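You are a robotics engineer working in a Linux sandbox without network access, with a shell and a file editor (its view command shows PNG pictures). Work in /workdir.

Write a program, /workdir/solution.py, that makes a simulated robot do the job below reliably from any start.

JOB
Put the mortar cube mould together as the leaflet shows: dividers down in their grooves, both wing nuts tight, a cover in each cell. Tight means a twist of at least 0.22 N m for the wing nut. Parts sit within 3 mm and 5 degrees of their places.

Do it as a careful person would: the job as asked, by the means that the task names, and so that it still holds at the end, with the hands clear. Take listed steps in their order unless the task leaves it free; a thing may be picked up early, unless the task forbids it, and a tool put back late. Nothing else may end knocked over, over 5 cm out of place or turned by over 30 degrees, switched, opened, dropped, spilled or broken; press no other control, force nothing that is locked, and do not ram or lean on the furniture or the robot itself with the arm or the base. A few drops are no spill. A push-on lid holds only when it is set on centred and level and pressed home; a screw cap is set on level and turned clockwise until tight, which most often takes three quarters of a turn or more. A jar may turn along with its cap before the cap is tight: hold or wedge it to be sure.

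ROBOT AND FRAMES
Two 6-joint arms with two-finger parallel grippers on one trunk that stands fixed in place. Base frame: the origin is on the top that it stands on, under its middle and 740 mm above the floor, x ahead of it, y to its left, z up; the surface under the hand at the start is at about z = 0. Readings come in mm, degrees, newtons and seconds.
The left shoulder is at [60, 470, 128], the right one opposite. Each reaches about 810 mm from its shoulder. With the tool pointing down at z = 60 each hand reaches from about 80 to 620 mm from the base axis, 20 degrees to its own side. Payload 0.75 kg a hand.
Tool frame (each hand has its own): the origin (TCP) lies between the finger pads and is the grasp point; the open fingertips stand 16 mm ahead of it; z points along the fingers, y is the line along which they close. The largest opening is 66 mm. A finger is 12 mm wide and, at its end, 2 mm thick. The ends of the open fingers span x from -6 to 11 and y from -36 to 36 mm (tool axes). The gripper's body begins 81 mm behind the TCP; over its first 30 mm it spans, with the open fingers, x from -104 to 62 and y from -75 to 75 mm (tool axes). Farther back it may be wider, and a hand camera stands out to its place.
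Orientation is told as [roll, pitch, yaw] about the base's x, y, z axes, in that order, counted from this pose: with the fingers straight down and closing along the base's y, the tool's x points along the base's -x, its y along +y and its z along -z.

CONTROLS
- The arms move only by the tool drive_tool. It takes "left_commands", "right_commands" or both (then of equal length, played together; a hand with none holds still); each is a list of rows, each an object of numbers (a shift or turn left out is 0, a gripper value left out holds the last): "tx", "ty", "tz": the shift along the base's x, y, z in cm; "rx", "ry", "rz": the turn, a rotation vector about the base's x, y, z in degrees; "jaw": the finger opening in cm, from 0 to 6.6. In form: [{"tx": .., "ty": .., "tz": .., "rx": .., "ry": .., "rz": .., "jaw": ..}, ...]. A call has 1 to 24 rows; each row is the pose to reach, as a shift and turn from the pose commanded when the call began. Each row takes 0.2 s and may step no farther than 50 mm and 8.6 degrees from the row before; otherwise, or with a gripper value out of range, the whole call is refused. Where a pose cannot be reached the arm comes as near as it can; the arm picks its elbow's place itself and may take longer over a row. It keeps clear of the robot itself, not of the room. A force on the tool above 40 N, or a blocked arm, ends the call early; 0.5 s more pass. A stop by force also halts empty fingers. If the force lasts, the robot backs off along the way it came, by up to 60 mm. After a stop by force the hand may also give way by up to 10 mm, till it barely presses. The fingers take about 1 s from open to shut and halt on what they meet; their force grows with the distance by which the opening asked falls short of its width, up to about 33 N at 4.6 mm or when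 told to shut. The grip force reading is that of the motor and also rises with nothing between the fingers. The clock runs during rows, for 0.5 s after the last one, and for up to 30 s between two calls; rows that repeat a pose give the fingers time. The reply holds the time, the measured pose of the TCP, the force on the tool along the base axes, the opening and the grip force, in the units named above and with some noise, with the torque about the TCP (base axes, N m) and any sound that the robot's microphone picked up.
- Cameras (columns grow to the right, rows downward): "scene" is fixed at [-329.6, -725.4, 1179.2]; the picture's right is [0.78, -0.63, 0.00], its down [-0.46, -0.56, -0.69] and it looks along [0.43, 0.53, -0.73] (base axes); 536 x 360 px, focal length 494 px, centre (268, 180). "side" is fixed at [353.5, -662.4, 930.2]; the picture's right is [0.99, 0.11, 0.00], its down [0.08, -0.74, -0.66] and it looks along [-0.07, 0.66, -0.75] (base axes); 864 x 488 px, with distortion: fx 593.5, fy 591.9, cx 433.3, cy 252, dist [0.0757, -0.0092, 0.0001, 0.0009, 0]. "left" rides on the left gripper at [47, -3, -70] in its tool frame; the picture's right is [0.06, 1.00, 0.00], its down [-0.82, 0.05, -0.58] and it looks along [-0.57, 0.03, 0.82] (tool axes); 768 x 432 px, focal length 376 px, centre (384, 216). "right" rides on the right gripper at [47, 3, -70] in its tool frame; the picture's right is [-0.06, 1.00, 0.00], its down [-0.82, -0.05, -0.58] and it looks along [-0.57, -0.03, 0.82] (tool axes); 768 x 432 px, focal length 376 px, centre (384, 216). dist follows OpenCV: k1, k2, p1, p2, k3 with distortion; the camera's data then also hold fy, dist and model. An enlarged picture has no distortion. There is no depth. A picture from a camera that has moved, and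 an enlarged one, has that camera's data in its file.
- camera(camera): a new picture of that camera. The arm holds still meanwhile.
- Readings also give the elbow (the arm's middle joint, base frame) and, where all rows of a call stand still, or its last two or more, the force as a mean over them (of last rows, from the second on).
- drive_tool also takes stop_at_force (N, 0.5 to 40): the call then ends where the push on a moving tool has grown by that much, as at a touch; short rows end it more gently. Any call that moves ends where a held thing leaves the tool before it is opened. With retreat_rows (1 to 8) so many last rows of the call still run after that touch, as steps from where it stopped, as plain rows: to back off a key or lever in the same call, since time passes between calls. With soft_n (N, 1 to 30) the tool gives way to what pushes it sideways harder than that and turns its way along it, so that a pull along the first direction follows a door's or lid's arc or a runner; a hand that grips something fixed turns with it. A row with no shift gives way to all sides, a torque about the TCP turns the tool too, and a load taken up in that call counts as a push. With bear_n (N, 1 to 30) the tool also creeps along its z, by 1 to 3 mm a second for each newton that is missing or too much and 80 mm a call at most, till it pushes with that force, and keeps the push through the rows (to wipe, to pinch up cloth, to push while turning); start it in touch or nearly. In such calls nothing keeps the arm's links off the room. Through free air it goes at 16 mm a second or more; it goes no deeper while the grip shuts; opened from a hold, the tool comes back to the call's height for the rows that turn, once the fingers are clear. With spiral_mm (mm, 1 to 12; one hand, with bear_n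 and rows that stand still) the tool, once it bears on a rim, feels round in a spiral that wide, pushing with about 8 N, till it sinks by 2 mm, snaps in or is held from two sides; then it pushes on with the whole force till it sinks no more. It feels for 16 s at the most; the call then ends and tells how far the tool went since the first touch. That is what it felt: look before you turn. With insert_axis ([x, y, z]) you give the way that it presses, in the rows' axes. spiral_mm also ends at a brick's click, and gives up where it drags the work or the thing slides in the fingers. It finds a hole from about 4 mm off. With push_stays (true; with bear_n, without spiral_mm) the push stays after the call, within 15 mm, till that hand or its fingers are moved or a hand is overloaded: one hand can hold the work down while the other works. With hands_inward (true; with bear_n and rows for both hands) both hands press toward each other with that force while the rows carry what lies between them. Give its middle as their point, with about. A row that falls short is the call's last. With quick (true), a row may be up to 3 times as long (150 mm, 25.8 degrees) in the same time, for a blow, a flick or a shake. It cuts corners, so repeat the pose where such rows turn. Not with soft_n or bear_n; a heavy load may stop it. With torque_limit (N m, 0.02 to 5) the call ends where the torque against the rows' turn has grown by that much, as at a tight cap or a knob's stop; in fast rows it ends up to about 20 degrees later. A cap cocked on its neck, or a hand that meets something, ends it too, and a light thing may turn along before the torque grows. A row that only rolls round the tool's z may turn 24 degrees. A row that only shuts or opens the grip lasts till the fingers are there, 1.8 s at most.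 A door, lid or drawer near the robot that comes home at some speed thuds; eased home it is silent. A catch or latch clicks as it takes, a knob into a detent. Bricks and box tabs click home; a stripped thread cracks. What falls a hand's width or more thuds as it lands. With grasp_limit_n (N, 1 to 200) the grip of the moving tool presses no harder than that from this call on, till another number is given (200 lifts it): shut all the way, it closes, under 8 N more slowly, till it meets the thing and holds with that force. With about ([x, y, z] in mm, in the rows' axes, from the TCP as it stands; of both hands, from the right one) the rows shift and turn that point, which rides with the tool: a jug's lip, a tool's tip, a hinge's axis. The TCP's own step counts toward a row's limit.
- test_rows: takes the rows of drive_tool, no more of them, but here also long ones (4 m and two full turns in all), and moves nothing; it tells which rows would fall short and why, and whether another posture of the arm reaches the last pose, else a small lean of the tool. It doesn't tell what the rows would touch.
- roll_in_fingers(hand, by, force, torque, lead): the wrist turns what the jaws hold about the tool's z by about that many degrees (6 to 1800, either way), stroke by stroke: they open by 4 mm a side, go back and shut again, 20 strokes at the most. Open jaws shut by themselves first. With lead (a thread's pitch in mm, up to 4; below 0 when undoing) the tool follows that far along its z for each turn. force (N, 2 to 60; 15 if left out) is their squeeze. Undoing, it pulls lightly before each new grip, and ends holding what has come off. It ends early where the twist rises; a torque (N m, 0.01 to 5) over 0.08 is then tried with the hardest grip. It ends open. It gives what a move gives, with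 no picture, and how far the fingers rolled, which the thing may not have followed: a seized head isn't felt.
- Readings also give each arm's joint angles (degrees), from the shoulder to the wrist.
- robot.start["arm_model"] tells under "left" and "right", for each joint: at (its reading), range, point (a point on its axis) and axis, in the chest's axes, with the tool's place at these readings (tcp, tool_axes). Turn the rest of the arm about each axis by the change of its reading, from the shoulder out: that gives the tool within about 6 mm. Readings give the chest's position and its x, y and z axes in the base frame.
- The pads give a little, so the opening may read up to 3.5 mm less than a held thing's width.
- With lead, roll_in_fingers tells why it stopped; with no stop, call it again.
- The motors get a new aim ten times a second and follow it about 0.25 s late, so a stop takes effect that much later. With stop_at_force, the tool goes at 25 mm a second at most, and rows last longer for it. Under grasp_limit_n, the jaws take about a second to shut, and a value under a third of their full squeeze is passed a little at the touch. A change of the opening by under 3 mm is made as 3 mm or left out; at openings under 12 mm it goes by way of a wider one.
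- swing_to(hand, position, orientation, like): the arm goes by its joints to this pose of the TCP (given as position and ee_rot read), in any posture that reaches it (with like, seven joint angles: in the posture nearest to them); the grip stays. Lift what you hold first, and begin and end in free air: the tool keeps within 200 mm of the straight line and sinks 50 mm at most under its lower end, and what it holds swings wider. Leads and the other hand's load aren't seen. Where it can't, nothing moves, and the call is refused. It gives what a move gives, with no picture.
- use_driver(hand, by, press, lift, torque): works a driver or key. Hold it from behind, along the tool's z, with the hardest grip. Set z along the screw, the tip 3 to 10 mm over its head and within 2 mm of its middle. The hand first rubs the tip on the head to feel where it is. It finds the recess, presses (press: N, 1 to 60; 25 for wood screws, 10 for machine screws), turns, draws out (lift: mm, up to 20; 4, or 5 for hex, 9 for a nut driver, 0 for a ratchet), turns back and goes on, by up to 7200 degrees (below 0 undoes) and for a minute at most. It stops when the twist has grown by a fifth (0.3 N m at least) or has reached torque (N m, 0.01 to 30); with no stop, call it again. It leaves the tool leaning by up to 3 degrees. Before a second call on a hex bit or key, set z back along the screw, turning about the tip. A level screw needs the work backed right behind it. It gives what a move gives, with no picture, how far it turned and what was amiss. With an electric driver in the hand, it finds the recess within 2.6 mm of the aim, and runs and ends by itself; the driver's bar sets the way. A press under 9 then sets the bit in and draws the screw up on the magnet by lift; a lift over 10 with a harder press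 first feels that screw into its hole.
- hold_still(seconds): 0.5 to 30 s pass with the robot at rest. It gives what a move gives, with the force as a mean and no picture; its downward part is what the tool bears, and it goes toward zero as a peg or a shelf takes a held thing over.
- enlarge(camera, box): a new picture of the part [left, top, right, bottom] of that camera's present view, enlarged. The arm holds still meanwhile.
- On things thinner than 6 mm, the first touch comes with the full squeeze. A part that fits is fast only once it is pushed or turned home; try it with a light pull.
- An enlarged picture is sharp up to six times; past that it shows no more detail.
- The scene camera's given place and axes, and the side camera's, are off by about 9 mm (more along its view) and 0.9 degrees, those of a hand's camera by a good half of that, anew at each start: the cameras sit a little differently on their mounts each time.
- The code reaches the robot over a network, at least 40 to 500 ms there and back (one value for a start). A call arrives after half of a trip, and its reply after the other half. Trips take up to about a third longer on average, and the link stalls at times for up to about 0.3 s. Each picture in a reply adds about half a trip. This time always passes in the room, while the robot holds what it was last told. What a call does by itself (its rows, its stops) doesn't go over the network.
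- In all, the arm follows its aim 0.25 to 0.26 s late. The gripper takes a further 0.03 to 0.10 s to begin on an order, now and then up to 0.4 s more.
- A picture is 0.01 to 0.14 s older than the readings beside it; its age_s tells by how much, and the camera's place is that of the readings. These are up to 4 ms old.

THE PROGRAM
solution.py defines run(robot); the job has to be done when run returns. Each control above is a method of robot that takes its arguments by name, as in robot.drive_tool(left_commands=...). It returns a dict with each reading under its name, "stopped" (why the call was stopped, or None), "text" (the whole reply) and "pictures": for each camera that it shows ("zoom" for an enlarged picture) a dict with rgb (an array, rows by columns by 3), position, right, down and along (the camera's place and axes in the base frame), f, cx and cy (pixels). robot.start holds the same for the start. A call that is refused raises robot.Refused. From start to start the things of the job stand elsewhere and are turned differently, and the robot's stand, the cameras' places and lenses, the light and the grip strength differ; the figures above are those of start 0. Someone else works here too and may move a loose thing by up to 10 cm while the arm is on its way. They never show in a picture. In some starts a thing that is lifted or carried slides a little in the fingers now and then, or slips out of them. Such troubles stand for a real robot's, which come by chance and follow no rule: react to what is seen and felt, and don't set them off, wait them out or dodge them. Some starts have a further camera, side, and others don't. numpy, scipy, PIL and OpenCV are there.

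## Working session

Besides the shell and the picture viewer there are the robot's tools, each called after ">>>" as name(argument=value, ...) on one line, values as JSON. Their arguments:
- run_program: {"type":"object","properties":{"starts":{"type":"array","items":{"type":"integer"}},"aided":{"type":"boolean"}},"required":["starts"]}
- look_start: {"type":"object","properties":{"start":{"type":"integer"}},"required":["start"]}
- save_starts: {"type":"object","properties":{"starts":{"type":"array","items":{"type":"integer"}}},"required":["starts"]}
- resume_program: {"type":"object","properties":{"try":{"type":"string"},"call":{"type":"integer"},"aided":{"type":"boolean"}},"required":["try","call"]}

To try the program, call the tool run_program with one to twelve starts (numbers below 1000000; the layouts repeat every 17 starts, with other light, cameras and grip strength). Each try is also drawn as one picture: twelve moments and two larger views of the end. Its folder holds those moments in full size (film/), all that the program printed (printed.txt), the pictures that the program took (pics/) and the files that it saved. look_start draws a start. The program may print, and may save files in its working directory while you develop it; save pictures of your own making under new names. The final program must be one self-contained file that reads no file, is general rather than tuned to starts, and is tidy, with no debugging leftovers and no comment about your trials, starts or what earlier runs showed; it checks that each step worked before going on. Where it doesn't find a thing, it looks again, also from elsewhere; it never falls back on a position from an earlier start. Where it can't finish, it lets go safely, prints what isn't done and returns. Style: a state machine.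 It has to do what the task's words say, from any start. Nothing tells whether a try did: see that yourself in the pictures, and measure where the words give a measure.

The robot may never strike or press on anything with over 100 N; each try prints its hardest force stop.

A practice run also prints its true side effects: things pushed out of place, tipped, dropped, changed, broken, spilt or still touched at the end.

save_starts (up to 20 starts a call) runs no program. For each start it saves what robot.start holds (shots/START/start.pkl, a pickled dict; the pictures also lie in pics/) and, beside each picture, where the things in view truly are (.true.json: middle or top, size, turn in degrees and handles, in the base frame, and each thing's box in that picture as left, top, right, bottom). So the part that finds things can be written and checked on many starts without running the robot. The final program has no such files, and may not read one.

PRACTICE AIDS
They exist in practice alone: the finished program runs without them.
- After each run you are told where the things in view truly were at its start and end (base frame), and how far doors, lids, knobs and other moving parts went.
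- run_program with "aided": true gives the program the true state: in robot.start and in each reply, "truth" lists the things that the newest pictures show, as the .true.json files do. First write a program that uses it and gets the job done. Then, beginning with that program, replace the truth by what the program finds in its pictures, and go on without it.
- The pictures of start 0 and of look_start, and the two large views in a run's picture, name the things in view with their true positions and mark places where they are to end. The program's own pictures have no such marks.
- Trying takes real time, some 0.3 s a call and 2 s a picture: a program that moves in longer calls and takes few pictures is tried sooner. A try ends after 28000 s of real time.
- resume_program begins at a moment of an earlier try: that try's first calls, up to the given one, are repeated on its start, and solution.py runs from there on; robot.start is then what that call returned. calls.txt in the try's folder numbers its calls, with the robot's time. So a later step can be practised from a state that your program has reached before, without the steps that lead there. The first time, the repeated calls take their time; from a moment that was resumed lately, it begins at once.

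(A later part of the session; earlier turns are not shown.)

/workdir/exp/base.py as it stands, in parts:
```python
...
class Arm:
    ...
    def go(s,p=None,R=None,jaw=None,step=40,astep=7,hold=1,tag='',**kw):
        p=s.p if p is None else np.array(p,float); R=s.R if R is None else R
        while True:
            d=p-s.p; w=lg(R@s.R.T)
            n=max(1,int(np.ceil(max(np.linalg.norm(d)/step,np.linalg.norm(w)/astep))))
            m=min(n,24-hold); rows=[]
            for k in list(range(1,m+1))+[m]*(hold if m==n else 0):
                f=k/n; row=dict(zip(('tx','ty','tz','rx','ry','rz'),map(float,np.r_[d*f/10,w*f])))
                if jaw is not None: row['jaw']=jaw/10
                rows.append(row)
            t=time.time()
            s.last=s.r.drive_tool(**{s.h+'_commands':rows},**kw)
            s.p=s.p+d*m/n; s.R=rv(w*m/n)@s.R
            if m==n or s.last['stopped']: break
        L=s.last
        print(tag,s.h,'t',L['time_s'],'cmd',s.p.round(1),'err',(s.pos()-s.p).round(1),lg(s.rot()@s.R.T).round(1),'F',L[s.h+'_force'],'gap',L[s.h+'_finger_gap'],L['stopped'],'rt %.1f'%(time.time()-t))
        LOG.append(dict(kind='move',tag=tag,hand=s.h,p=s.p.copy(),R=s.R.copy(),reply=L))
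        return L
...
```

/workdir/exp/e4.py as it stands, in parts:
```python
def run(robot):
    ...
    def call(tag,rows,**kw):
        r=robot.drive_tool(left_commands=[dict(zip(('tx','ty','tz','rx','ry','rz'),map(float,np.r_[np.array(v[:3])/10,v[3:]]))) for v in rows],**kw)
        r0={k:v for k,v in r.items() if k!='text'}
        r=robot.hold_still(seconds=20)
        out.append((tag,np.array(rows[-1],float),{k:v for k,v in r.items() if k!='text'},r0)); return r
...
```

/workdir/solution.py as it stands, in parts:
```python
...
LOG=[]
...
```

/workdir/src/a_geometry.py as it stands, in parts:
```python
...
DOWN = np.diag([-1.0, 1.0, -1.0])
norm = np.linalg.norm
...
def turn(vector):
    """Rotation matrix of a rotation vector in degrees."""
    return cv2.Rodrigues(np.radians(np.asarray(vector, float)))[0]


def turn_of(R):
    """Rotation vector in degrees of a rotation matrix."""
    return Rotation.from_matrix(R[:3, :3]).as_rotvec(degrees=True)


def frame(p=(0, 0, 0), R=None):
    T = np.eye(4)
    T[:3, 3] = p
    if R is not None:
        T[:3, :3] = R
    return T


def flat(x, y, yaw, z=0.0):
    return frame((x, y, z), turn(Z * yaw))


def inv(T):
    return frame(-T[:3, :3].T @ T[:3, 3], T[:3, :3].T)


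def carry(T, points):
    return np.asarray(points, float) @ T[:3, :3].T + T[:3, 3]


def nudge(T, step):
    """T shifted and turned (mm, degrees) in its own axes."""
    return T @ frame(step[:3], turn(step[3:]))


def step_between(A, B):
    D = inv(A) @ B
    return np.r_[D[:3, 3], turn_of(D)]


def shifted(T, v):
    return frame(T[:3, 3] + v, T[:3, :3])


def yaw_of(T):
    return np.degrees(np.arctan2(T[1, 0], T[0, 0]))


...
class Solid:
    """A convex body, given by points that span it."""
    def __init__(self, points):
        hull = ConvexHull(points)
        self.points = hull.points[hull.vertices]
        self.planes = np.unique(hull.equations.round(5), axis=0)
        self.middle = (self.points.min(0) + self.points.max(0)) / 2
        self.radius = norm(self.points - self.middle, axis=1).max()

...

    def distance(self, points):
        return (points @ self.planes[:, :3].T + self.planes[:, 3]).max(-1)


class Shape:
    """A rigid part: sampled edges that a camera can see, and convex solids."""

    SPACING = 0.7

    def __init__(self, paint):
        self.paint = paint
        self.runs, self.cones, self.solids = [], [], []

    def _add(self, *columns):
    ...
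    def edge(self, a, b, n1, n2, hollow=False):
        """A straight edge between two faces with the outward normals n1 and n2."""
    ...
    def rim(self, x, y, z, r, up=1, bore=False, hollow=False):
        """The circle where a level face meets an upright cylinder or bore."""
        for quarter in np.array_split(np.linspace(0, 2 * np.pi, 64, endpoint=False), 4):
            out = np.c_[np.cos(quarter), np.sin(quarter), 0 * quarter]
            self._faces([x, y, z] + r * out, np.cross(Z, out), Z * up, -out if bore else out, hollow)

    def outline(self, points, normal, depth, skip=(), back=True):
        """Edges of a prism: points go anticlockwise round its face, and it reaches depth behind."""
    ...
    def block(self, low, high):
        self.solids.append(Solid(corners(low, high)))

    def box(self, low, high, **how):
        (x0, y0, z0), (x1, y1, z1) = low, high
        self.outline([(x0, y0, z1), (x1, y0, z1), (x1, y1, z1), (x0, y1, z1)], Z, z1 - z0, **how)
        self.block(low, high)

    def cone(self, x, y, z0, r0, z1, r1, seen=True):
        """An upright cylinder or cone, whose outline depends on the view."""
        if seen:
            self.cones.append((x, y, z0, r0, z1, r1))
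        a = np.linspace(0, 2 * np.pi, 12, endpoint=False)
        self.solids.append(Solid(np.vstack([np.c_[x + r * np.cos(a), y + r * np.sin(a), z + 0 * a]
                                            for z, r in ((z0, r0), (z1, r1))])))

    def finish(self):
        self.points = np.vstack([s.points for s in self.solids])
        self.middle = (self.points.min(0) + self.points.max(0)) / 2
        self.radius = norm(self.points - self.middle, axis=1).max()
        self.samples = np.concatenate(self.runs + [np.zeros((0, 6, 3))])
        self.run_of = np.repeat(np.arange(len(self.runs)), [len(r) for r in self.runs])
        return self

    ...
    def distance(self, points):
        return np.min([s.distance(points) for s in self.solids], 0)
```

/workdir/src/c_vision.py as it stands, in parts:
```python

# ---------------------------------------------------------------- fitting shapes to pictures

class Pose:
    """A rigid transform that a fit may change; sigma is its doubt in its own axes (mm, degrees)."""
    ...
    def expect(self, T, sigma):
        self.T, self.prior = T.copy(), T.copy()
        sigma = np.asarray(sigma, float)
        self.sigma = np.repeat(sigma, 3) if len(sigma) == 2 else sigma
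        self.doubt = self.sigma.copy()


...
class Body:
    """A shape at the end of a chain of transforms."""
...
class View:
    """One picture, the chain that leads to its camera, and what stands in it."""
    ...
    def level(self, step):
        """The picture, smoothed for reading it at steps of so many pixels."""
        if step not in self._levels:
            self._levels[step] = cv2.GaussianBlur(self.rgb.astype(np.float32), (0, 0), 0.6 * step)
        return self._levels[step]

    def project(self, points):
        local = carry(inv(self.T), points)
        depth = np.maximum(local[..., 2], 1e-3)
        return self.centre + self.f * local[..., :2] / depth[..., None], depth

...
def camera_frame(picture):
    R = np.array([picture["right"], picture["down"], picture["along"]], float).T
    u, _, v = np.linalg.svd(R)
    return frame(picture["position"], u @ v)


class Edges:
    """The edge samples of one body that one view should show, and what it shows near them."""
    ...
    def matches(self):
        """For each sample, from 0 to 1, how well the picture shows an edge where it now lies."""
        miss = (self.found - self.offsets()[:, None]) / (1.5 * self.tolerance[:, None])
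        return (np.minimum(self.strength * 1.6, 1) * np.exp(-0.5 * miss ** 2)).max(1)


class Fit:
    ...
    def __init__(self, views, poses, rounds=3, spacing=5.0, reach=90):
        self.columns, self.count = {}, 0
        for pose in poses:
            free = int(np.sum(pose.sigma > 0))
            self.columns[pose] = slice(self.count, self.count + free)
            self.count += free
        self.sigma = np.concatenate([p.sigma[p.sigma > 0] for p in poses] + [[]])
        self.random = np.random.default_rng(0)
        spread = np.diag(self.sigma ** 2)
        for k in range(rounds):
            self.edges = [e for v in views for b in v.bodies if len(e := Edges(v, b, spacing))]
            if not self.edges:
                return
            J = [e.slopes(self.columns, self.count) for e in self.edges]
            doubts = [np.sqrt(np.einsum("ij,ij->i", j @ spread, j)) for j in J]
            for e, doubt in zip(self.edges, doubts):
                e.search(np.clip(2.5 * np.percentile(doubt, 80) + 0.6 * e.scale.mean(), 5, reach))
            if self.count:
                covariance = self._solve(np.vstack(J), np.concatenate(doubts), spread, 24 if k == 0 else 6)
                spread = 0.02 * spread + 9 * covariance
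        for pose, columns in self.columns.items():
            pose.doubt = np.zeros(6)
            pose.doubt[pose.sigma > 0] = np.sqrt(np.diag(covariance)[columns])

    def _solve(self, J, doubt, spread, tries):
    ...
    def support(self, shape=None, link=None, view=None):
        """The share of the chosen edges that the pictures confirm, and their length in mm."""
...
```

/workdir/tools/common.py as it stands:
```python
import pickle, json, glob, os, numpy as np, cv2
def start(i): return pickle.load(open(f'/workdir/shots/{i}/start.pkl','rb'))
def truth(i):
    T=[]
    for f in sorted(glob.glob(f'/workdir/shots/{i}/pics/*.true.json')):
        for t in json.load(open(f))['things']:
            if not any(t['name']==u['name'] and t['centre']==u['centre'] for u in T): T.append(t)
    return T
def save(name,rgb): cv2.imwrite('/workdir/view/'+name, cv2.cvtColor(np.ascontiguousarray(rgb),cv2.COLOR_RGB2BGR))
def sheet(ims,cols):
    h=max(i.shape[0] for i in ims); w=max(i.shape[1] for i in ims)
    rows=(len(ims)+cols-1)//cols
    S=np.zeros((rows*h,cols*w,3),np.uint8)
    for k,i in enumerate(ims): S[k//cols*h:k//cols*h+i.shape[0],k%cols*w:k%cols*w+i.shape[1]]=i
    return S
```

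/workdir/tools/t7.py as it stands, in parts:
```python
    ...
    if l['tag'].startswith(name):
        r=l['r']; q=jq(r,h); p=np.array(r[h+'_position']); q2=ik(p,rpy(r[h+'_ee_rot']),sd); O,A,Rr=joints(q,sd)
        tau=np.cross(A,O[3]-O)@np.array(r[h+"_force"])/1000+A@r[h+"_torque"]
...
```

View /workdir/view/sc1.png

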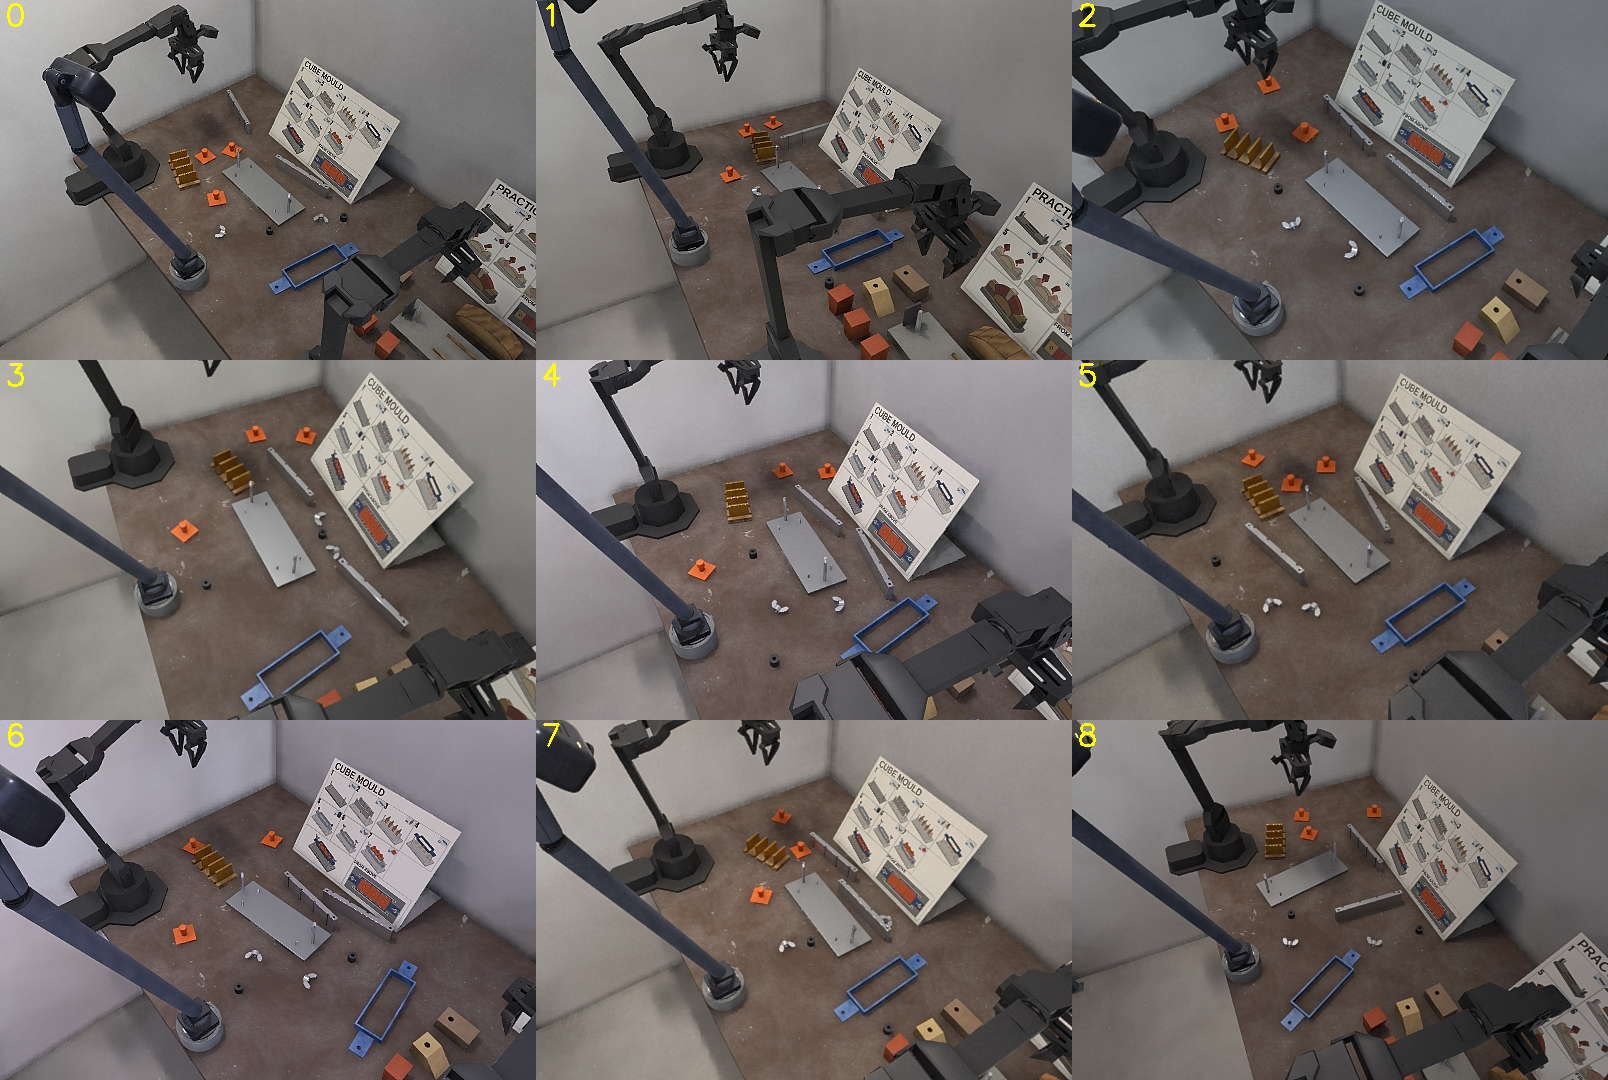

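```bash
cd /workdir; python - <<'E'
import re
s=open('src/a_geometry.py').read()
s=s.replace('''        self.planes = np.unique(hull.equations.round(5), axis=0)
''','''        self.triangles = hull.points[hull.simplices]
        self.planes = np.unique(hull.equations.round(5), axis=0)
''')
s=s.replace('''    def distance(self, points):
        return (points @ self.planes[:, :3].T + self.planes[:, 3]).max(-1)
''','''    def distance(self, points):
        return (points @ self.planes[:, :3].T + self.planes[:, 3]).max(-1)

    def skin(self, spacing):
        """Points all over its surface."""
        points = []
        for a, b, c in self.triangles:
            n = int(max(norm(b - a), norm(c - a), norm(c - b)) / spacing) + 1
            u, v = np.triu_indices(n + 1)
            points.append(a + np.outer(u / n, b - a) + np.outer(1 - v / n, c - a))
        points = np.vstack(points)
        return np.vstack([self.points, points[np.unique(np.round(points / spacing), axis=0, return_index=True)[1]]])
''')
s=s.replace('''    def __init__(self, paint):
        self.paint = paint
''','''    def __init__(self, name, paint, weight=0.0):
        self.name, self.paint, self.weight = name, paint, weight
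''')
s=s.replace('''        self.samples = np.concatenate(self.runs''','''        self.skin = np.vstack([s.skin(max(4, self.radius / 25)) for s in self.solids])
        self.samples = np.concatenate(self.runs''')
s=s.replace('''    def distance(self, points):
        return np.min([s.distance(points) for s in self.solids], 0)
''','''    def distance(self, points, within=25):
        """The least distance of the points from the shape, if under the given one."""
        points = points[np.all((points > self.points.min(0) - within) & (points < self.points.max(0) + within), 1)]
        return min(s.distance(points).min(initial=within) for s in self.solids)
''')
open('src/a_geometry.py','w').write(s)
s=open('src/c_vision.py').read()
s=s.replace('''        self.doubt = self.sigma.copy()
''','''        self.spread = np.diag(self.sigma ** 2)

    @property
    def doubt(self):
        return np.sqrt(np.diag(self.spread))
''')
s=s.replace('''            pose.doubt = np.zeros(6)
            pose.doubt[pose.sigma > 0] = np.sqrt(np.diag(covariance)[columns])
''','''            pose.spread = np.zeros((6, 6))
            pose.spread[np.ix_(pose.sigma > 0, pose.sigma > 0)] = covariance[columns, columns]
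''')
s=s.replace('''        self.columns, self.count = {}, 0
''','''        self.columns, self.count = {}, 0
''')
open('src/c_vision.py','w').write(s)
E
cat > src/b_parts.py <<'E'

# ---------------------------------------------------------------- the kit and the gripper (mm, N)

PLATE_TOP, PIN_TOP, STUD_TOP = 12.0, 27.5, 97.0
STUD_X, PIN_X, PIN_Y = 126.0, 99.0, 32.0
GROOVES, CELLS = (-84.0, -28.0, 28.0, 84.0), (-56.0, 0.0, 56.0)
WALL_TOP = PLATE_TOP + 50
LUG_TOP = WALL_TOP + 6
SPACER_TOP = LUG_TOP + 20
RACK_FLOOR, RACK_SLOTS = 6.0, (-54.0, -18.0, 18.0, 54.0)
PLUG = 6.8
PITCH = 1.25


def plate_shape():
    s = Shape("plate", "grey")
    s.box((-144.6, -54.6, 0), (144.6, 54.6, PLATE_TOP))
    for a in (-1, 1):
        s.cone(a * STUD_X, 0, PLATE_TOP, 3.95, STUD_TOP - 2, 3.95)
        s.cone(a * STUD_X, 0, STUD_TOP - 2, 3.95, STUD_TOP, 3.1, seen=False)
        s.rim(a * STUD_X, 0, STUD_TOP, 3.1)
        for y in (-PIN_Y, PIN_Y):
            s.cone(a * PIN_X, y, PLATE_TOP, 2.85, PIN_TOP - 3.5, 2.85)
            s.cone(a * PIN_X, y, PIN_TOP - 3.5, 2.85, PIN_TOP, 1.2)
            s.rim(a * PIN_X, y, PIN_TOP, 1.2)
            s.rim(a * PIN_X, y, PLATE_TOP, 2.85, hollow=True)
    return s.finish()


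def wall_shape():
    """Its grooves are on its -y side."""
    s = Shape("wall", "grey", 3.8)
    half, thick, groove, floor = 108, 6.95, 3.6, -3.05
    face = [(-half, -thick)]
    for x in GROOVES:
        face += [(x - groove, -thick), (x - groove, floor), (x + groove, floor), (x + groove, -thick)]
    face += [(half, -thick)]
    s.outline([(x, y, 50) for x, y in face + [(half, thick), (-half, thick)]], Z, 50)
    s.block((-half, floor, 0), (half, thick, 50))
    for (x0, _), (x1, _) in zip(face[::4], face[1::4]):
        s.block((x0, -thick, 0), (x1, 0, 50))
    for x in (-PIN_X, PIN_X):
        s.rim(x, 0, 50, 3.5, bore=True)
    return s.finish()


def divider_shape():
    s = Shape("divider", "brass", 1.0)
    s.box((-2.85, -28.35, 0), (2.85, 28.35, 50))
    return s.finish()


def collar_shape():
    s = Shape("collar", "blue", 1.5)
    (x0, y0), (x1, y1), top, lug = (85.6, 29.5), (89.45, 33.4), 19.8, 5.8
    s.outline([(-x1, -y1, top), (x1, -y1, top), (x1, y1, top), (-x1, y1, top)], Z, top)
    s.outline([(-x0, -y0, top), (-x0, y0, top), (x0, y0, top), (x0, -y0, top)], Z, top)
    for a in (-1, 1):
        s.block((-x1, a * y0, 0), (x1, a * y1, top))
        s.block((a * x0, -y1, 0), (a * x1, y1, top))
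        s.box((a * x1, -a * 18, 0), (a * 141, a * 18, lug), skip=(3,))
        s.rim(a * STUD_X, 0, lug, 4.8, bore=True)
        s.edge((a * x1, -18, lug), (a * x1, 18, lug), Z, a * X, hollow=True)
    return s.finish()


def spacer_shape():
    s = Shape("spacer", "dark", 0.2)
    s.cone(0, 0, 0, 11, 20, 11)
    for z, up in ((0, -1), (20, 1)):
        s.rim(0, 0, z, 11, up)
        s.rim(0, 0, z, 4.4, up, bore=True)
    return s.finish()


def nut_shape():
    """Its wings stand out along x."""
    s = Shape("wing nut", "grey", 0.3)
    s.cone(0, 0, 0, 9, 13, 8.3)
    for z, r, up in ((0, 9, -1), (13, 8.3, 1)):
        s.rim(0, 0, z, r, up)
        s.rim(0, 0, z, 4, up, bore=True)
    for a in (-1, 1):
        wing = np.array([(a * x, -a * 1.6, z) for x, z in
                         ((8.8, 3), (15.5, 6), (22, 14.5), (22, 24), (14.3, 24), (8.4, 13))])
        s.outline(wing, -a * Y, 3.2, skip=(5,))
        s.solids.append(Solid(np.vstack([wing, wing * [1, -1, 1]])))
    return s.finish()


def cover_shape():
    s = Shape("cover", "orange", 0.4)
    s.box((-23.3, -23.3, 0), (23.3, 23.3, PLUG))
    s.box((-26.7, -26.7, PLUG), (26.7, 26.7, 9.7))
    s.cone(0, 0, 9.7, 8.5, 21, 8.5)
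    s.cone(0, 0, 24, 10.2, 38, 10.2)
    s.cone(0, 0, 21, 8.5, 40, 9.5, seen=False)
    s.rim(0, 0, 9.7, 8.5, hollow=True)
    s.rim(0, 0, 39.3, 9.5)
    return s.finish()


def rack_shape():
    s = Shape("rack", "wood")
    s.box((-70, -34.9, 0), (70, 34.9, 5.5))
    ends = [-70] + [x + a * 4 for x in RACK_SLOTS for a in (-1, 1)] + [70]
    for x0, x1 in zip(ends[::2], ends[1::2]):
        s.box((x0, -34.9, 5.5), (x1, 34.9, 15.5), back=False)
    return s.finish()


def finger_shape(side):
    """In the tool's axes, with its pad at y = 0."""
    s = Shape("finger", "dark")
    front, back, heel, tip, knuckle = np.array(
        [(9, 0, 16), (-0.7, 0, 16), (-23.2, 6.1, -45), (9.1, 1.9, 16), (18.4, 21.5, -30)]) * [1, side, 1]
    s.edge(front, back, -side * Y, Z)
    s.edge(back, heel, -side * Y, -X)
    s.edge(tip, tip + 0.8 * (knuckle - tip), X, side * Y + 0.3 * Z)
    rest = np.array([(-0.7, 1.9, 16), (-23.2, 28, -45), (18, 2, -45), (18, 28, -45)]) * [1, side, 1]
    s.solids.append(Solid(np.vstack([front, back, heel, tip, knuckle, rest])))
    s.block((-23, side * 4, -81), (19, side * 42, -39))
    return s.finish()


def palm_shape():
    s = Shape("palm", "dark")
    s.block((-104, -75, -125), (62, 75, -81))
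    s.block((-45, -45, -235), (45, 45, -125))
    s.block((30, -25, -100), (68, 25, -62))
    return s.finish()


def post_shape():
    s = Shape("post", "dark")
    s.cone(0, 0, 0, 60, 70, 60, seen=False)
    for z in range(70, 700, 70):
        s.cone(0, 0, z, 32, z + 70, 32, seen=False)
    return s.finish()


PLATE, WALL, DIVIDER, COLLAR = plate_shape(), wall_shape(), divider_shape(), collar_shape()
SPACER, NUT, COVER, RACK = spacer_shape(), nut_shape(), cover_shape(), rack_shape()
FINGERS, PALM, POST = {side: finger_shape(side) for side in (-1, 1)}, palm_shape(), post_shape()
E
cat > src/d_arm.py <<'E'

# ---------------------------------------------------------------- the arms

UPPER_ARM, FOREARM, HAND = np.array([59.57, 0, 300.04]), 300.0, 199.75
FULL_OPENING = 66.0


def spin(axis, degrees):
    c, s = np.cos(np.radians(degrees)), np.sin(np.radians(degrees))
    return np.array([[c, 0, s], [0, 1, 0], [-s, 0, c]] if axis is Y else [[c, -s, 0], [s, c, 0], [0, 0, 1]])


def links(q):
    """From the shoulder: the tool's frame, and a point on each joint's axis with that axis."""
    upper = spin(Z, q[0]) @ spin(Y, q[1])
    lower = upper @ spin(Y, q[2])
    rolled = lower @ spin(Z, q[3])
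    R = rolled @ spin(Y, q[4]) @ spin(Z, q[5])
    elbow = upper @ UPPER_ARM
    wrist = elbow + FOREARM * lower[:, 2]
    return (frame(wrist + HAND * R[:, 2], R), np.array([0 * Z, 0 * Z, elbow, wrist, wrist, wrist]),
            np.array([Z, upper[:, 1], upper[:, 1], lower[:, 2], rolled[:, 1], R[:, 2]]))


def joints_of(T):
    """The joint angles, elbow up, that bring the tool nearest to T, from the shoulder."""
    wrist, upper = T[:3, 3] - HAND * T[:3, 2], norm(UPPER_ARM)
    cos = np.clip((wrist @ wrist - upper ** 2 - FOREARM ** 2) / (2 * upper * FOREARM), -1, 1)
    bend, crank = np.arccos(cos), np.arctan2(UPPER_ARM[0], UPPER_ARM[2])
    lean = np.arctan2(np.hypot(*wrist[:2]), wrist[2]) - np.arctan2(FOREARM * np.sin(bend), upper + FOREARM * cos)
    q = np.degrees([np.arctan2(wrist[1], wrist[0]), lean - crank, bend + crank])
    M = (spin(Z, q[0]) @ spin(Y, q[1] + q[2])).T @ T[:3, :3]
    return np.r_[q, np.degrees([np.arctan2(M[1, 2], M[0, 2]), np.arccos(np.clip(M[2, 2], -1, 1)),
                                np.arctan2(M[2, 1], -M[2, 0])])]


def torques(q, load=0.0):
    """What the arm's weight and a load at the tool put on each joint, in N m."""
    T, points, axes = links(q)
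    weights = ((7.8, 0.65 * points[2], 2), (7.4, 0.45 * points[2] + 0.55 * points[3], 3),
               (7.8, carry(T, (-12, 0, -115)), 6), (load, T[:3, 3], 6))
    total = np.zeros(6)
    for weight, (x, y, _), count in weights:
        lever = (x - points[:, 0]) * axes[:, 1] - (y - points[:, 1]) * axes[:, 0]
        total[:count] += weight * lever[:count] / 1000
    return total


class Calibration:
    """Where a hand truly is for given joint readings, learnt from its camera's pictures.

    Its numbers: the joints' offsets, their give under weight, the shoulder's pose, the tool's pose.
    """

    SIGMA = np.r_[[3] * 6, 0, [0.2] * 5, [7] * 3, [0.4] * 3, [1.5] * 3, [0.4] * 3]
    FLOOR = np.diag(np.repeat([0.4, 0.1], 3) ** 2)

    def __init__(self, shoulder):
        self.shoulder, self.sightings = shoulder, []
        self.errors, self.spread = np.zeros(24), np.eye(24)

    def _parts(self, q, load):
        offsets, give, base, tool = np.split(self.errors * self.SIGMA, 4)
        return offsets + give * torques(q, load), nudge(frame(self.shoulder), base), nudge(np.eye(4), tool)

    def pose(self, q, load=0.0):
        bend, base, tool = self._parts(q, load)
        return base @ links(q + bend)[0] @ tool

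    def joints(self, T, load=0.0):
        _, base, tool = self._parts(np.zeros(6), 0)
        q = joints_of(inv(base) @ T @ inv(tool))
        return q - self._parts(q - self.errors[:6] * self.SIGMA[:6], load)[0]

    def slopes(self, q):
        T, points, axes = links(q + self._parts(q, 0)[0])
        p, R = T[:3, 3], T[:3, :3]

        def turning(points, axes):
            return np.c_[np.radians(np.cross(axes, p - points)) @ R, axes @ R].T

        joints = turning(points, axes)
        shifts = np.r_[R.T, np.zeros((3, 3))]
        return np.c_[joints, joints * torques(q), shifts, turning(0, np.eye(3)), np.eye(6)] * self.SIGMA

    def doubt(self, q):
        J = self.slopes(q)
        return np.sqrt(np.diag(J @ self.spread @ J.T + self.FLOOR))

    def learn(self, q, hand):
        self.sightings.append((q, hand.T, np.linalg.inv(hand.spread + self.FLOOR)))
        for _ in range(3 if len(self.sightings) < 8 else 1):
            H, pull = np.eye(24), -self.errors
            for q, T, weight in self.sightings:
                J, miss = self.slopes(q), step_between(self.pose(q), T)
                if len(self.sightings) > 5:
                    weight = weight / (1 + miss @ weight @ miss / 30)
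                H, pull = H + J.T @ weight @ J, pull + J.T @ weight @ miss
            self.spread = np.linalg.inv(H)
            self.errors = self.errors + self.spread @ pull


class Arm:
    """One arm. Its joints stick till their aim is a band ahead, so every move aims that much beyond."""

    LOW, HIGH = np.array([-165, -95, 26, -160, 15, -168]), np.array([165, 67, 165, 160, 122, 168])
    STIFFNESS = np.array([4.0, 2.1, 3.0, 0.7, 1.4, 0.4])
    JOINT_STEP = np.array([4.0, 4.0, 4.5, 7.0, 6.0, 7.5])

    def __init__(self, robot, name):
        self.robot, self.name, self.side = robot, name, 1 if name == "left" else -1
        self.shoulder = np.array([60.0, 470.0 * self.side, 128.0])
        self.calibration = Calibration(self.shoulder)
        self.strain, self.offset = np.zeros(6), np.eye(4)
        self.held, self.jaw = None, FULL_OPENING
        self.read(robot.start)
        self.mount = Pose(inv(shifted(links(self.q)[0], self.shoulder)) @ camera_frame(robot.start["pictures"][name]),
                          (3.5, 3.5, 5, 0.35, 0.35, 0.35))

    def read(self, reply):
        R = Rotation.from_euler("xyz", reply[self.name + "_ee_rot"], degrees=True).as_matrix() @ DOWN
        self.q = joints_of(frame(reply[self.name + "_position"] - self.shoulder, R))
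        self.gap, self.stopped = reply[self.name + "_finger_gap"], reply["stopped"]
        self.force, self.torque = np.array(reply[self.name + "_force"]), np.array(reply[self.name + "_torque"])

    @property
    def load(self):
        return self.held.shape.weight if self.held else 0.0

    def pose_at(self, q):
        T = self.calibration.pose(q, self.load)
        return frame(T[:3, 3] + self.offset[:3, 3], self.offset[:3, :3] @ T[:3, :3])

    @property
    def T(self):
        return self.pose_at(self.q)

    def seen_at(self, T):
        """Take T as the hand's true pose, here and nearby."""
        model = self.calibration.pose(self.q, self.load)
        self.offset = frame(T[:3, 3] - model[:3, 3], T[:3, :3] @ model[:3, :3].T)

    def joints(self, T):
        plain = frame(T[:3, 3] - self.offset[:3, 3], self.offset[:3, :3].T @ T[:3, :3])
        return self.calibration.joints(plain, self.load)

    def room(self, q):
        """How many degrees the joint nearest to its limit has left."""
        return min((q - self.LOW).min(), (self.HIGH - q).min())

    def band(self, q):
        return np.array([0.12, 0.35 + 0.1 * abs(torques(q, self.load)[1]), 0.42, 0.18, 0.23, 0.17])

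    def sag(self, q):
        weight = torques(q)
        return (torques(q, self.load) - weight) / self.STIFFNESS + weight * [0, 0.2, 0.1, 0, 0, 0]

    def send(self, aims, jaw=None, **options):
        """Play joint aims, one for each row or more where a step is too long. False if stopped."""
        origin = self.q + self.strain - self.sag(self.q)
        rows, last = [], origin
        for aim in aims:
            step = step_between(links(last)[0], links(aim)[0])
            rolls = norm(step[:5]) < 1e-3
            count = int(abs(step[5]) / 23 if rolls else max(norm(step[:3]) / 47, norm(step[3:]) / 8.2)) + 1
            rows += list(np.linspace(last, aim, count + 1)[1:])
            last = aim
        self.jaw = self.jaw if jaw is None else jaw
        for first in range(0, len(rows), 24):
            start, commands = links(origin)[0], []
            for origin in rows[first:first + 24]:
                T = links(origin)[0]
                values = np.r_[(T[:3, 3] - start[:3, 3]) / 10, turn_of(T[:3, :3] @ start[:3, :3].T), self.jaw / 10]
                commands.append(dict(zip(("tx", "ty", "tz", "rx", "ry", "rz", "jaw"), map(float, values))))
            self.read(self.robot.drive_tool(**{self.name + "_commands": commands}, **options))
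            if self.stopped:
                self.strain = np.zeros(6)
                return False
        self.strain = origin - self.q + self.sag(self.q)
        return True

    def follow(self, path, jaw=None, relax=True, free=True, **options):
        """Move through joint angles, one set for each row.

        With relax the joints end unstrained. A free move is one that touches nothing:
        what it falls short by is then put down to the model and not to a push.
        """
        path = np.array([self.q, *path])
        moving = np.ptp(path, axis=0) > 0.04
        ways = np.sign(np.diff(path, axis=0)) * moving
        ways = np.vstack([ways[:1], ways])
        aims = [q - self.sag(q) + way * self.band(q) for q, way in zip(path, ways)]
        aims += [aims[-1], path[-1] - self.sag(path[-1])] if relax else []
        before = self.q
        if not self.send(aims, jaw, **options):
            return False
        if free:
            band = self.band(self.q)
            slid = (ways[-1] * (self.q - before) > 0.3) | (np.ptp(path, axis=0) > 3)
            self.strain = np.where(slid, 0 if relax else ways[-1] * band, np.clip(self.strain, -band, band))
        return True

    @staticmethod
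    def eased(count):
        """Shares of a way for about so many rows at full speed, with a gentle start and end."""
        steps = np.ones(int(np.ceil(count)))
        steps = np.r_[0.5, steps, 0.55, 0.2] if count > 1.5 else steps if count > 0 else np.ones(1)
        return np.cumsum(steps) / steps.sum()

    def line(self, T, speed=100.0):
        """Joint angles along the straight way to T, at a speed in mm a second."""
        start = self.T
        step = step_between(start, T)
        count = max(norm(step[:3]) / (0.2 * speed), np.max(np.abs(self.joints(T) - self.q) / self.JOINT_STEP))
        return [self.joints(nudge(start, share * step)) for share in self.eased(count)]

    def slide(self, T, speed=100.0, **how):
        return self.follow(self.line(T, speed), **how)

    def miss(self, T):
        """How far the hand is from T: the shift along the base's axes and the turn in degrees."""
        now = self.T
        return T[:3, 3] - now[:3, 3], norm(turn_of(T[:3, :3] @ now[:3, :3].T))

    def settle(self, T, within=1.0, tries=4):
        for _ in range(tries):
            shift, twist = self.miss(T)
            if norm(shift) < within and twist < 0.4 + 0.3 * within:
                break
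            self.slide(T, 40)

    def grip(self, jaw, **options):
        """Open or shut the fingers where the hand is."""
        strain = self.strain
        self.send([self.q + strain - self.sag(self.q)], jaw, **options)

    def wait(self, seconds=0.5):
        before = self.q
        self.read(self.robot.hold_still(seconds=seconds))
        self.strain = self.strain - (self.q - before)

    def limbs(self, T=None, gap=None):
        """The gripper's bodies, at the end of the transform or pose T."""
        T, gap = self.T if T is None else T, self.gap if gap is None else gap
        return [Body(shape, T, frame(Y * side * gap / 2)) for side, shape in FINGERS.items()] + [Body(PALM, T)]
E
cat > tools/dev.py <<'E'
import sys,time; sys.path.insert(0,'/workdir/tools')
from common import *
for f in sorted(glob.glob('/workdir/src/*.py')): exec(compile(open(f).read(),f,'exec'))
exec(open('/workdir/exp/hooks.py').read().split('#HOOKS')[0])
E
cat > exp/hooks.py <<'E'
import pickle, time
np.set_printoptions(precision=2,suppress=True,linewidth=200)
KIND={'mould plate':PLATE,'mould wall':WALL,'divider':DIVIDER,'filling collar':COLLAR,'spacer':SPACER,'wing nut':NUT,'cell cover':COVER,'slotted block':RACK}
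def draw(fit,view,k=1):
    im=(255*(view.rgb/255.)**0.75).astype(np.uint8); im=cv2.resize(im,None,fx=k,fy=k,interpolation=cv2.INTER_CUBIC)
    for e in fit.edges:
        if e.view is view:
            p=view.project(carry(e.body.T,e.local))[0]
            for (u,v),m in zip(p,e.matches()): cv2.circle(im,(int((u+.5)*k*16-8),int((v+.5)*k*16-8)),14,(0,255,0) if m>.4 else (255,0,0),-1,cv2.LINE_AA,4)
    return im
def true_T(t):
    x,y,z=t['centre']
    if t['name']=='wing nut' and t['tilt']>45: return flat(x,y,t['yaw'],z)@frame(R=turn(X*90))@frame((0,0,-12))
    return flat(x,y,t['yaw'],t['foot_top_z'][0])
#HOOKS
E
cd tools; cat > t8.py <<'E'
from dev import *
class Rb: pass
M={'left':[],'right':[]}
for i in range(34):
    r=Rb(); r.start=start(i)
    for h in M:
        a=Arm(r,h); q=np.delete(r.start[h+'_joint angles'],2)*([-1,1,1,-1,1,-1] if h=='left' else 1)
        M[h].append(np.r_[a.q-q,a.mount.T[:3,3]])
for h in M: print(np.mean(M[h],0),np.std(M[h],0))
for q in ([-46,27,65,0,88,14],[-44,-9,113,0,76,16]): print(torques(np.array(q,float)),a.band(np.array(q,float)),a.sag(np.array(q,float)))
c=a.calibration; c.errors=np.random.randn(24); q=np.array([30,10,80,10,70,20.]); T=c.pose(q); print(c.joints(T)-q)
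J=c.slopes(q); e=c.errors.copy(); N=[]
for k in range(24):
    c.errors=e+1e-4*np.eye(24)[k]; N.append(step_between(T,c.pose(q))/1e-4)
print(np.abs(np.array(N).T-J).max(1))
t=time.time()
for k in range(100): c.joints(T)
print(time.time()-t,[len(s.skin) for s in (PLATE,WALL,COLLAR,COVER,NUT,RACK,POST,DIVIDER)])
print(start(0).keys())
E
python t8.py
```

```text
[ -0.01  -0.02   0.01   0.02  -0.04  -0.06  47.19  -2.64 -69.42] [0.05 0.03 0.05 0.05 0.05 0.05 0.94 0.97 0.19]
[ -0.02  -0.02   0.    -0.    -0.05   0.03  47.46   2.73 -69.8 ] [0.03 0.04 0.04 0.   0.04 0.06 0.81 0.83 0.28]
[0.   7.49 3.65 0.02 0.09 0.  ] [0.12 1.1  0.42 0.18 0.23 0.17] [0.   1.5  0.36 0.   0.   0.  ]
[ 0.    3.79  3.55  0.03  0.09 -0.  ] [0.12 0.73 0.42 0.18 0.23 0.17] [0.   0.76 0.35 0.   0.   0.  ]
[-0. -0.  0. -0. -0.  0.]
[0.08 0.35 0.29 0.01 0.04 0.03]
0.024518251419067383 [2174, 2730, 1064, 989, 168, 3184, 1516, 450]
dict_keys(['stopped', 'text', 'time_s', 'left_position', 'left_ee_rot', 'left_force', 'left_torque', 'left_finger_gap', 'left_gripper_force', 'left_joint angles', 'left_elbow', 'right_position', 'right_ee_rot', 'right_force', 'right_torque', 'right_finger_gap', 'right_gripper_force', 'right_joint angles', 'right_elbow', 'chest position', 'chest axes', 'pictures', 'arm_model'])
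```

```bash
cd /workdir; python - <<'E'
s=open('src/d_arm.py').read()
s=s.replace('''        self.strain, self.offset = np.zeros(6), np.eye(4)
        self.held, self.jaw = None, FULL_OPENING
        self.read(robot.start)
''','''        self.offset, self.hand = np.eye(4), Pose(np.eye(4), (1, 1))
        self.held, self.jaw = None, FULL_OPENING
        self.read(robot.start)
        self.aim = self.q - self.sag(self.q)
''')
s=s.replace('''        self.force, self.torque = np.array(reply[self.name + "_force"]), np.array(reply[self.name + "_torque"])
''','''        self.force, self.torque = np.array(reply[self.name + "_force"]), np.array(reply[self.name + "_torque"])
        self.hand.T = self.T
''')
s=s.replace('''        origin = self.q + self.strain - self.sag(self.q)
        rows, last = [], origin
''','''        rows, last = [], self.aim
''')
s=s.replace('''            start, commands = links(origin)[0], []
            for origin in rows[first:first + 24]:
                T = links(origin)[0]
''','''            start, commands = links(self.aim)[0], []
            for self.aim in rows[first:first + 24]:
                T = links(self.aim)[0]
''')
s=s.replace('''                self.strain = np.zeros(6)
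                return False
        self.strain = origin - self.q + self.sag(self.q)
''','''                self.aim = self.q - self.sag(self.q)
                return False
''')
s=s.replace('''            band = self.band(self.q)
''','''            band, neutral = self.band(self.q), self.q - self.sag(self.q)
''')
s=s.replace('''            self.strain = np.where(slid, 0 if relax else ways[-1] * band, np.clip(self.strain, -band, band))
''','''            self.aim = neutral + np.where(slid, 0 if relax else ways[-1] * band,
                                          np.clip(self.aim - neutral, -band, band))
''')
s=s.replace('''        strain = self.strain
        self.send([self.q + strain - self.sag(self.q)], jaw, **options)
''','''        self.send([self.aim], jaw, **options)
''')
s=s.replace('''        before = self.q
        self.read(self.robot.hold_still(seconds=seconds))
        self.strain = self.strain - (self.q - before)
''','''        self.read(self.robot.hold_still(seconds=seconds))
''')
s=s.replace('''        self.offset = frame(T[:3, 3] - model[:3, 3], T[:3, :3] @ model[:3, :3].T)
''','''        self.offset, self.hand.T = frame(T[:3, 3] - model[:3, 3], T[:3, :3] @ model[:3, :3].T), T
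''')
s=s[:s.index('    def limbs')].rstrip()+'''


def gripper(hand, gap):
    return [Body(shape, hand, frame(Y * side * gap / 2)) for side, shape in FINGERS.items()] + [Body(PALM, hand)]
'''
open('src/d_arm.py','w').write(s)
E
cat > src/e_bench.py <<'E'

# ---------------------------------------------------------------- what stands on the bench


class Trouble(Exception):
    """A step did not work out."""


class Part(Body):
    """A thing at its pose on the bench, on the plate or in a hand; rest tells which way up it lies."""

    def __init__(self, shape, T, sigma, rest=np.eye(4)):
        self.shape, self.pose, self.fitted = shape, Pose(T, sigma), False
        self.put(T, sigma, rest=rest)

    def put(self, T, sigma, on=None, rest=np.eye(4)):
        """T is told in the base frame; on is the pose that carries it from now on."""
        self.on, self.rest = on, rest
        self.pose.expect((inv(on.T) if on else np.eye(4)) @ T @ inv(rest), sigma)
        self.chain = (on, self.pose, rest) if on else (self.pose, rest)

    def loosen(self, least):
        """Let the next fit move it by its present doubt, or by so many mm and degrees at least."""
        self.pose.expect(self.pose.T, np.maximum(self.pose.doubt, np.repeat(least, 3)) * (self.pose.sigma > 0))


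def flatly(shift, twist):
    """The doubt of a thing that stands on something level."""
    return shift, shift, 0, 0, 0, twist


class Obstacles:
    """Points on everything that a hand must keep clear of."""

    def __init__(self, bodies):
        self.points = np.vstack([carry(b.T, b.shape.skin) for b in bodies])

    def gap(self, bodies, within=25.0, floor=True):
        for body in bodies:
            T, shape = body.T, body.shape
            near = self.points[norm(self.points - carry(T, shape.middle), axis=1) < shape.radius + within]
            within = shape.distance(carry(inv(T), near), within)
            if floor:
                within = min(within, carry(T, shape.points)[:, 2].min())
        return within


class Bench:
    """The robot's knowledge of the things around it, and the looks that keep it true."""

    def __init__(self, robot):
        self.robot = robot
        self.arms = [Arm(robot, "left"), Arm(robot, "right")]
        self.parts, self.fixtures = [], [Body(POST, np.eye(4))]
        self.overhead = Pose(camera_frame(robot.start["pictures"]["scene"]), (11, 0.7))

    def all(self, shape):
        return [p for p in self.parts if p.shape is shape]

    def obstacles(self, but=()):
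        held = [arm.held for arm in self.arms]
        return Obstacles([b for b in self.parts + self.fixtures if b not in but and b not in held])

    def hand_view(self, arm, box=None):
        reply = self.robot.enlarge(camera=arm.name, box=box) if box else self.robot.camera(camera=arm.name)
        view = View(reply["pictures"]["zoom" if box else arm.name], arm.hand, arm.mount)
        view.bodies, view.screens = list(self.parts), gripper(arm.hand, arm.gap)[:2] + self.fixtures
        return view

    def find_camera(self, arm):
        """Learn how a hand's camera sits from the fingers in its pictures."""
        views = []
        for jaw in (36, 10, FULL_OPENING):
            arm.grip(jaw)
            views.append(View(self.robot.camera(camera=arm.name)["pictures"][arm.name], arm.mount))
            views[-1].bodies = gripper(np.eye(4), arm.gap)[:2]
        return Fit(views, [arm.mount], rounds=4)

    def look(self, arm, loose=(), more=(), rounds=3):
        """Fit the hand and the things in sight to a new picture. The loose things keep the doubt they were given."""
        doubt = 1.5 * arm.calibration.doubt(arm.q) + np.repeat([0.5, 0.1], 3) * (1 + arm.load / 2)
        arm.hand.expect(arm.T, doubt)
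        views = [self.hand_view(arm), *more]
        shown = [p for p in self.parts if p in loose or any(len(Edges(v, p, 12)) > 3 for v in views)]
        for part in shown:
            if part not in loose:
                part.loosen((0.15, 0.1))
        fit = Fit(views, [arm.hand] + [p.pose for p in shown], rounds)
        hand = arm.hand.T
        if not arm.held and fit.support()[0] > 0.5 and arm.hand.doubt[3:].max() < 0.2:
            arm.calibration.learn(arm.q, arm.hand)
        arm.seen_at(hand)
        return fit

    def travel(self, arm, T, jaw=None):
        """Take the hand, and what it holds, to T over everything in the way."""
        obstacles, goal = self.obstacles(), arm.joints(T)

        def gap(q):
            hand = arm.pose_at(q)
            bodies = gripper(hand, max(arm.gap, jaw or 0))
            return obstacles.gap(bodies + ([Body(arm.held.shape, hand, *arm.held.chain[1:])] if arm.held else []))

        ends, routes = (gap(arm.q), gap(goal)), []
        for lift in (0, 6, 12, 20, 30):
            high = lift * np.array([0, -1, 0, 0, 1, 0])
            marks = np.array([arm.q, arm.q + high, goal + high, goal]).clip(arm.LOW - 5, arm.HIGH + 2)
            way = np.r_[0, np.cumsum(np.max(np.abs(np.diff(marks, axis=0)) / arm.JOINT_STEP, 1) + 1e-6)]

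            def at(shares):
                return np.array([np.interp(shares * way[-1], way, column) for column in marks.T]).T

            points = at(np.linspace(0, 1, int(2 * way[-1]) + 3)[1:-1])
            wanted = np.minimum(20, np.minimum(*[0.8 * end + 1.5 * np.max(np.abs(points - q) * [1, 1, 1, .5, .5, .3], 1)
                                                 for end, q in zip(ends, (arm.q, goal))]))
            routes.append((min(gap(q) - least for q, least in zip(points, wanted)), at(arm.eased(way[-1]))))
            if routes[-1][0] >= 0:
                break
        spare, path = max(routes, key=lambda route: route[0])
        if spare < -8:
            raise Trouble("no clear way for the %s hand" % arm.name)
        if not arm.follow(path, jaw):
            raise Trouble("the %s hand was stopped: %s" % (arm.name, arm.stopped))

    def gaze(self, arm, point, roll, distance, tilt=0.0):
        """A pose in which the hand's camera faces a point; roll and tilt count from the way there."""
        x, y, _ = point - arm.shoulder
        R = spin(Z, np.degrees(np.arctan2(y, x))) @ spin(Y, -tilt) @ spin(Z, roll) @ DOWN
        return frame(point - R @ carry(arm.mount.T, Z * distance), R)
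E
cat >> exp/hooks.py <<'E'
COUNT=[0]; LOG=[]
def snap(tag,fit,views=None):
    for v in views or {id(e.view):e.view for e in fit.edges}.values():
        COUNT[0]+=1; cv2.imwrite('%03d_%s.jpg'%(COUNT[0],tag),draw(fit,v)[...,::-1])
def raw(robot,cam,tag,box=None):
    r=robot.enlarge(camera=cam,box=[float(b) for b in box]) if box is not None else robot.camera(camera=cam)
    p=list(r['pictures'].values())[0]; COUNT[0]+=1; cv2.imwrite('%03d_%s.jpg'%(COUNT[0],tag),(255*(p['rgb'][...,::-1]/255.)**.75).astype(np.uint8)); return p
def peek(robot,P,tag,k=6,cam='side'):
    c=robot.start['pictures'][cam]; d=np.array(P)-c['position']; z=d@c['along']; h,w=c['rgb'].shape[:2]
    u=np.clip(c['cx']+c['f']*(d@c['right'])/z,w/k/2,w-w/k/2); v=np.clip(c['cy']+c['f']*(d@c['down'])/z,h/k/2,h-h/k/2)
    return raw(robot,cam,tag,[u-w/k/2,v-h/k/2,u+w/k/2,v+h/k/2])
LYING=frame((0,0,9),turn(X*90))@frame((0,0,-12))
def from_truth(b,robot):
    for t in robot.start['truth']:
        if t['name'] in KIND:
            s=KIND[t['name']]; b.parts.append(Part(s,true_T(t),flatly(.5,.5),LYING if s is NUT and t['tilt']>45 else np.eye(4)))
    D=b.all(DIVIDER)
    if not b.all(RACK) and len(D)==4:
        c=np.mean([d.T[:3,3] for d in D],0); b.parts.append(Part(RACK,flat(c[0],c[1],yaw_of(D[0].T)),flatly(.5,.5)))
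def calibrate(b,arms=None):
    plate=b.all(PLATE)[0].T[:3,3]
    for arm in arms or b.arms:
        f=b.find_camera(arm); print(arm.name,'mount',step_between(arm.mount.prior,arm.mount.T),arm.mount.doubt,np.array(f.support()))
        side=np.array([330,380,0.]) if arm.side>0 else np.array([350,-200,0.])
        for point,roll,dist,tilt in ((side,0,330,0),((plate+side)/2,-50,330,0),(plate,0,300,0),(plate,70,280,20),(side,140,280,0),(plate,-70,260,20),(side,-130,260,0)):
            T=b.gaze(arm,point,roll,dist,tilt)
            if arm.room(arm.joints(T))<0: print('skip'); continue
            b.travel(arm,T); t=time.time(); before=arm.T; f=b.look(arm,rounds=4)
            print(arm.name,'miss',step_between(T,before),'fix',step_between(before,arm.T),np.array(f.support()),'%.1fs'%(time.time()-t))
        b.travel(arm,b.gaze(arm,np.array([500,470*arm.side,0]),0,400))
E
cat > exp/e5.py <<'E'
def run(robot):
    b=Bench(robot); from_truth(b,robot); calibrate(b)
    rng=np.random.default_rng(1)
    for arm in b.arms:
        for p,yaw in (((350,60*arm.side,150),-50*arm.side),((300,250*arm.side,150),20)):
            T0=frame(p,spin(Z,yaw)@DOWN); b.travel(arm,T0); print('travel',*arm.miss(T0))
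            for k in range(5):
                T=shifted(T0,rng.normal(size=3)*[3,3,3]); out=[]
                for j in range(4): arm.slide(T,40); out.append(arm.miss(T)[0])
                print('settle',*out,'%.2f'%arm.miss(T)[1])
            for k in range(3):
                T=shifted(T0,rng.normal(size=3)*[3,3,0]); arm.slide(shifted(T,Z*8),40); arm.settle(shifted(T,Z*8),.5); out=[arm.miss(shifted(T,Z*8))[0]]
                for z in (3,0,-5,-15): arm.slide(shifted(T,Z*z),20,relax=False); out.append(arm.miss(shifted(T,Z*z))[0])
                print('descend',*out)
        b.travel(arm,b.gaze(arm,np.array([500,470*arm.side,0]),0,400))
E
cat > mk.sh <<'E'
#!/bin/bash
# mk.sh [experiment]: builds solution.py
cd /workdir
if [ -z "$1" ]; then cat src/*.py > solution.py; else cat src/*.py exp/hooks.py $(for e in "$@"; do echo exp/$e.py; done) > solution.py; fi
python -m py_compile solution.py && rm -rf __pycache__
E
chmod +x mk.sh; ./mk.sh e5
```

```text
(no output)
```

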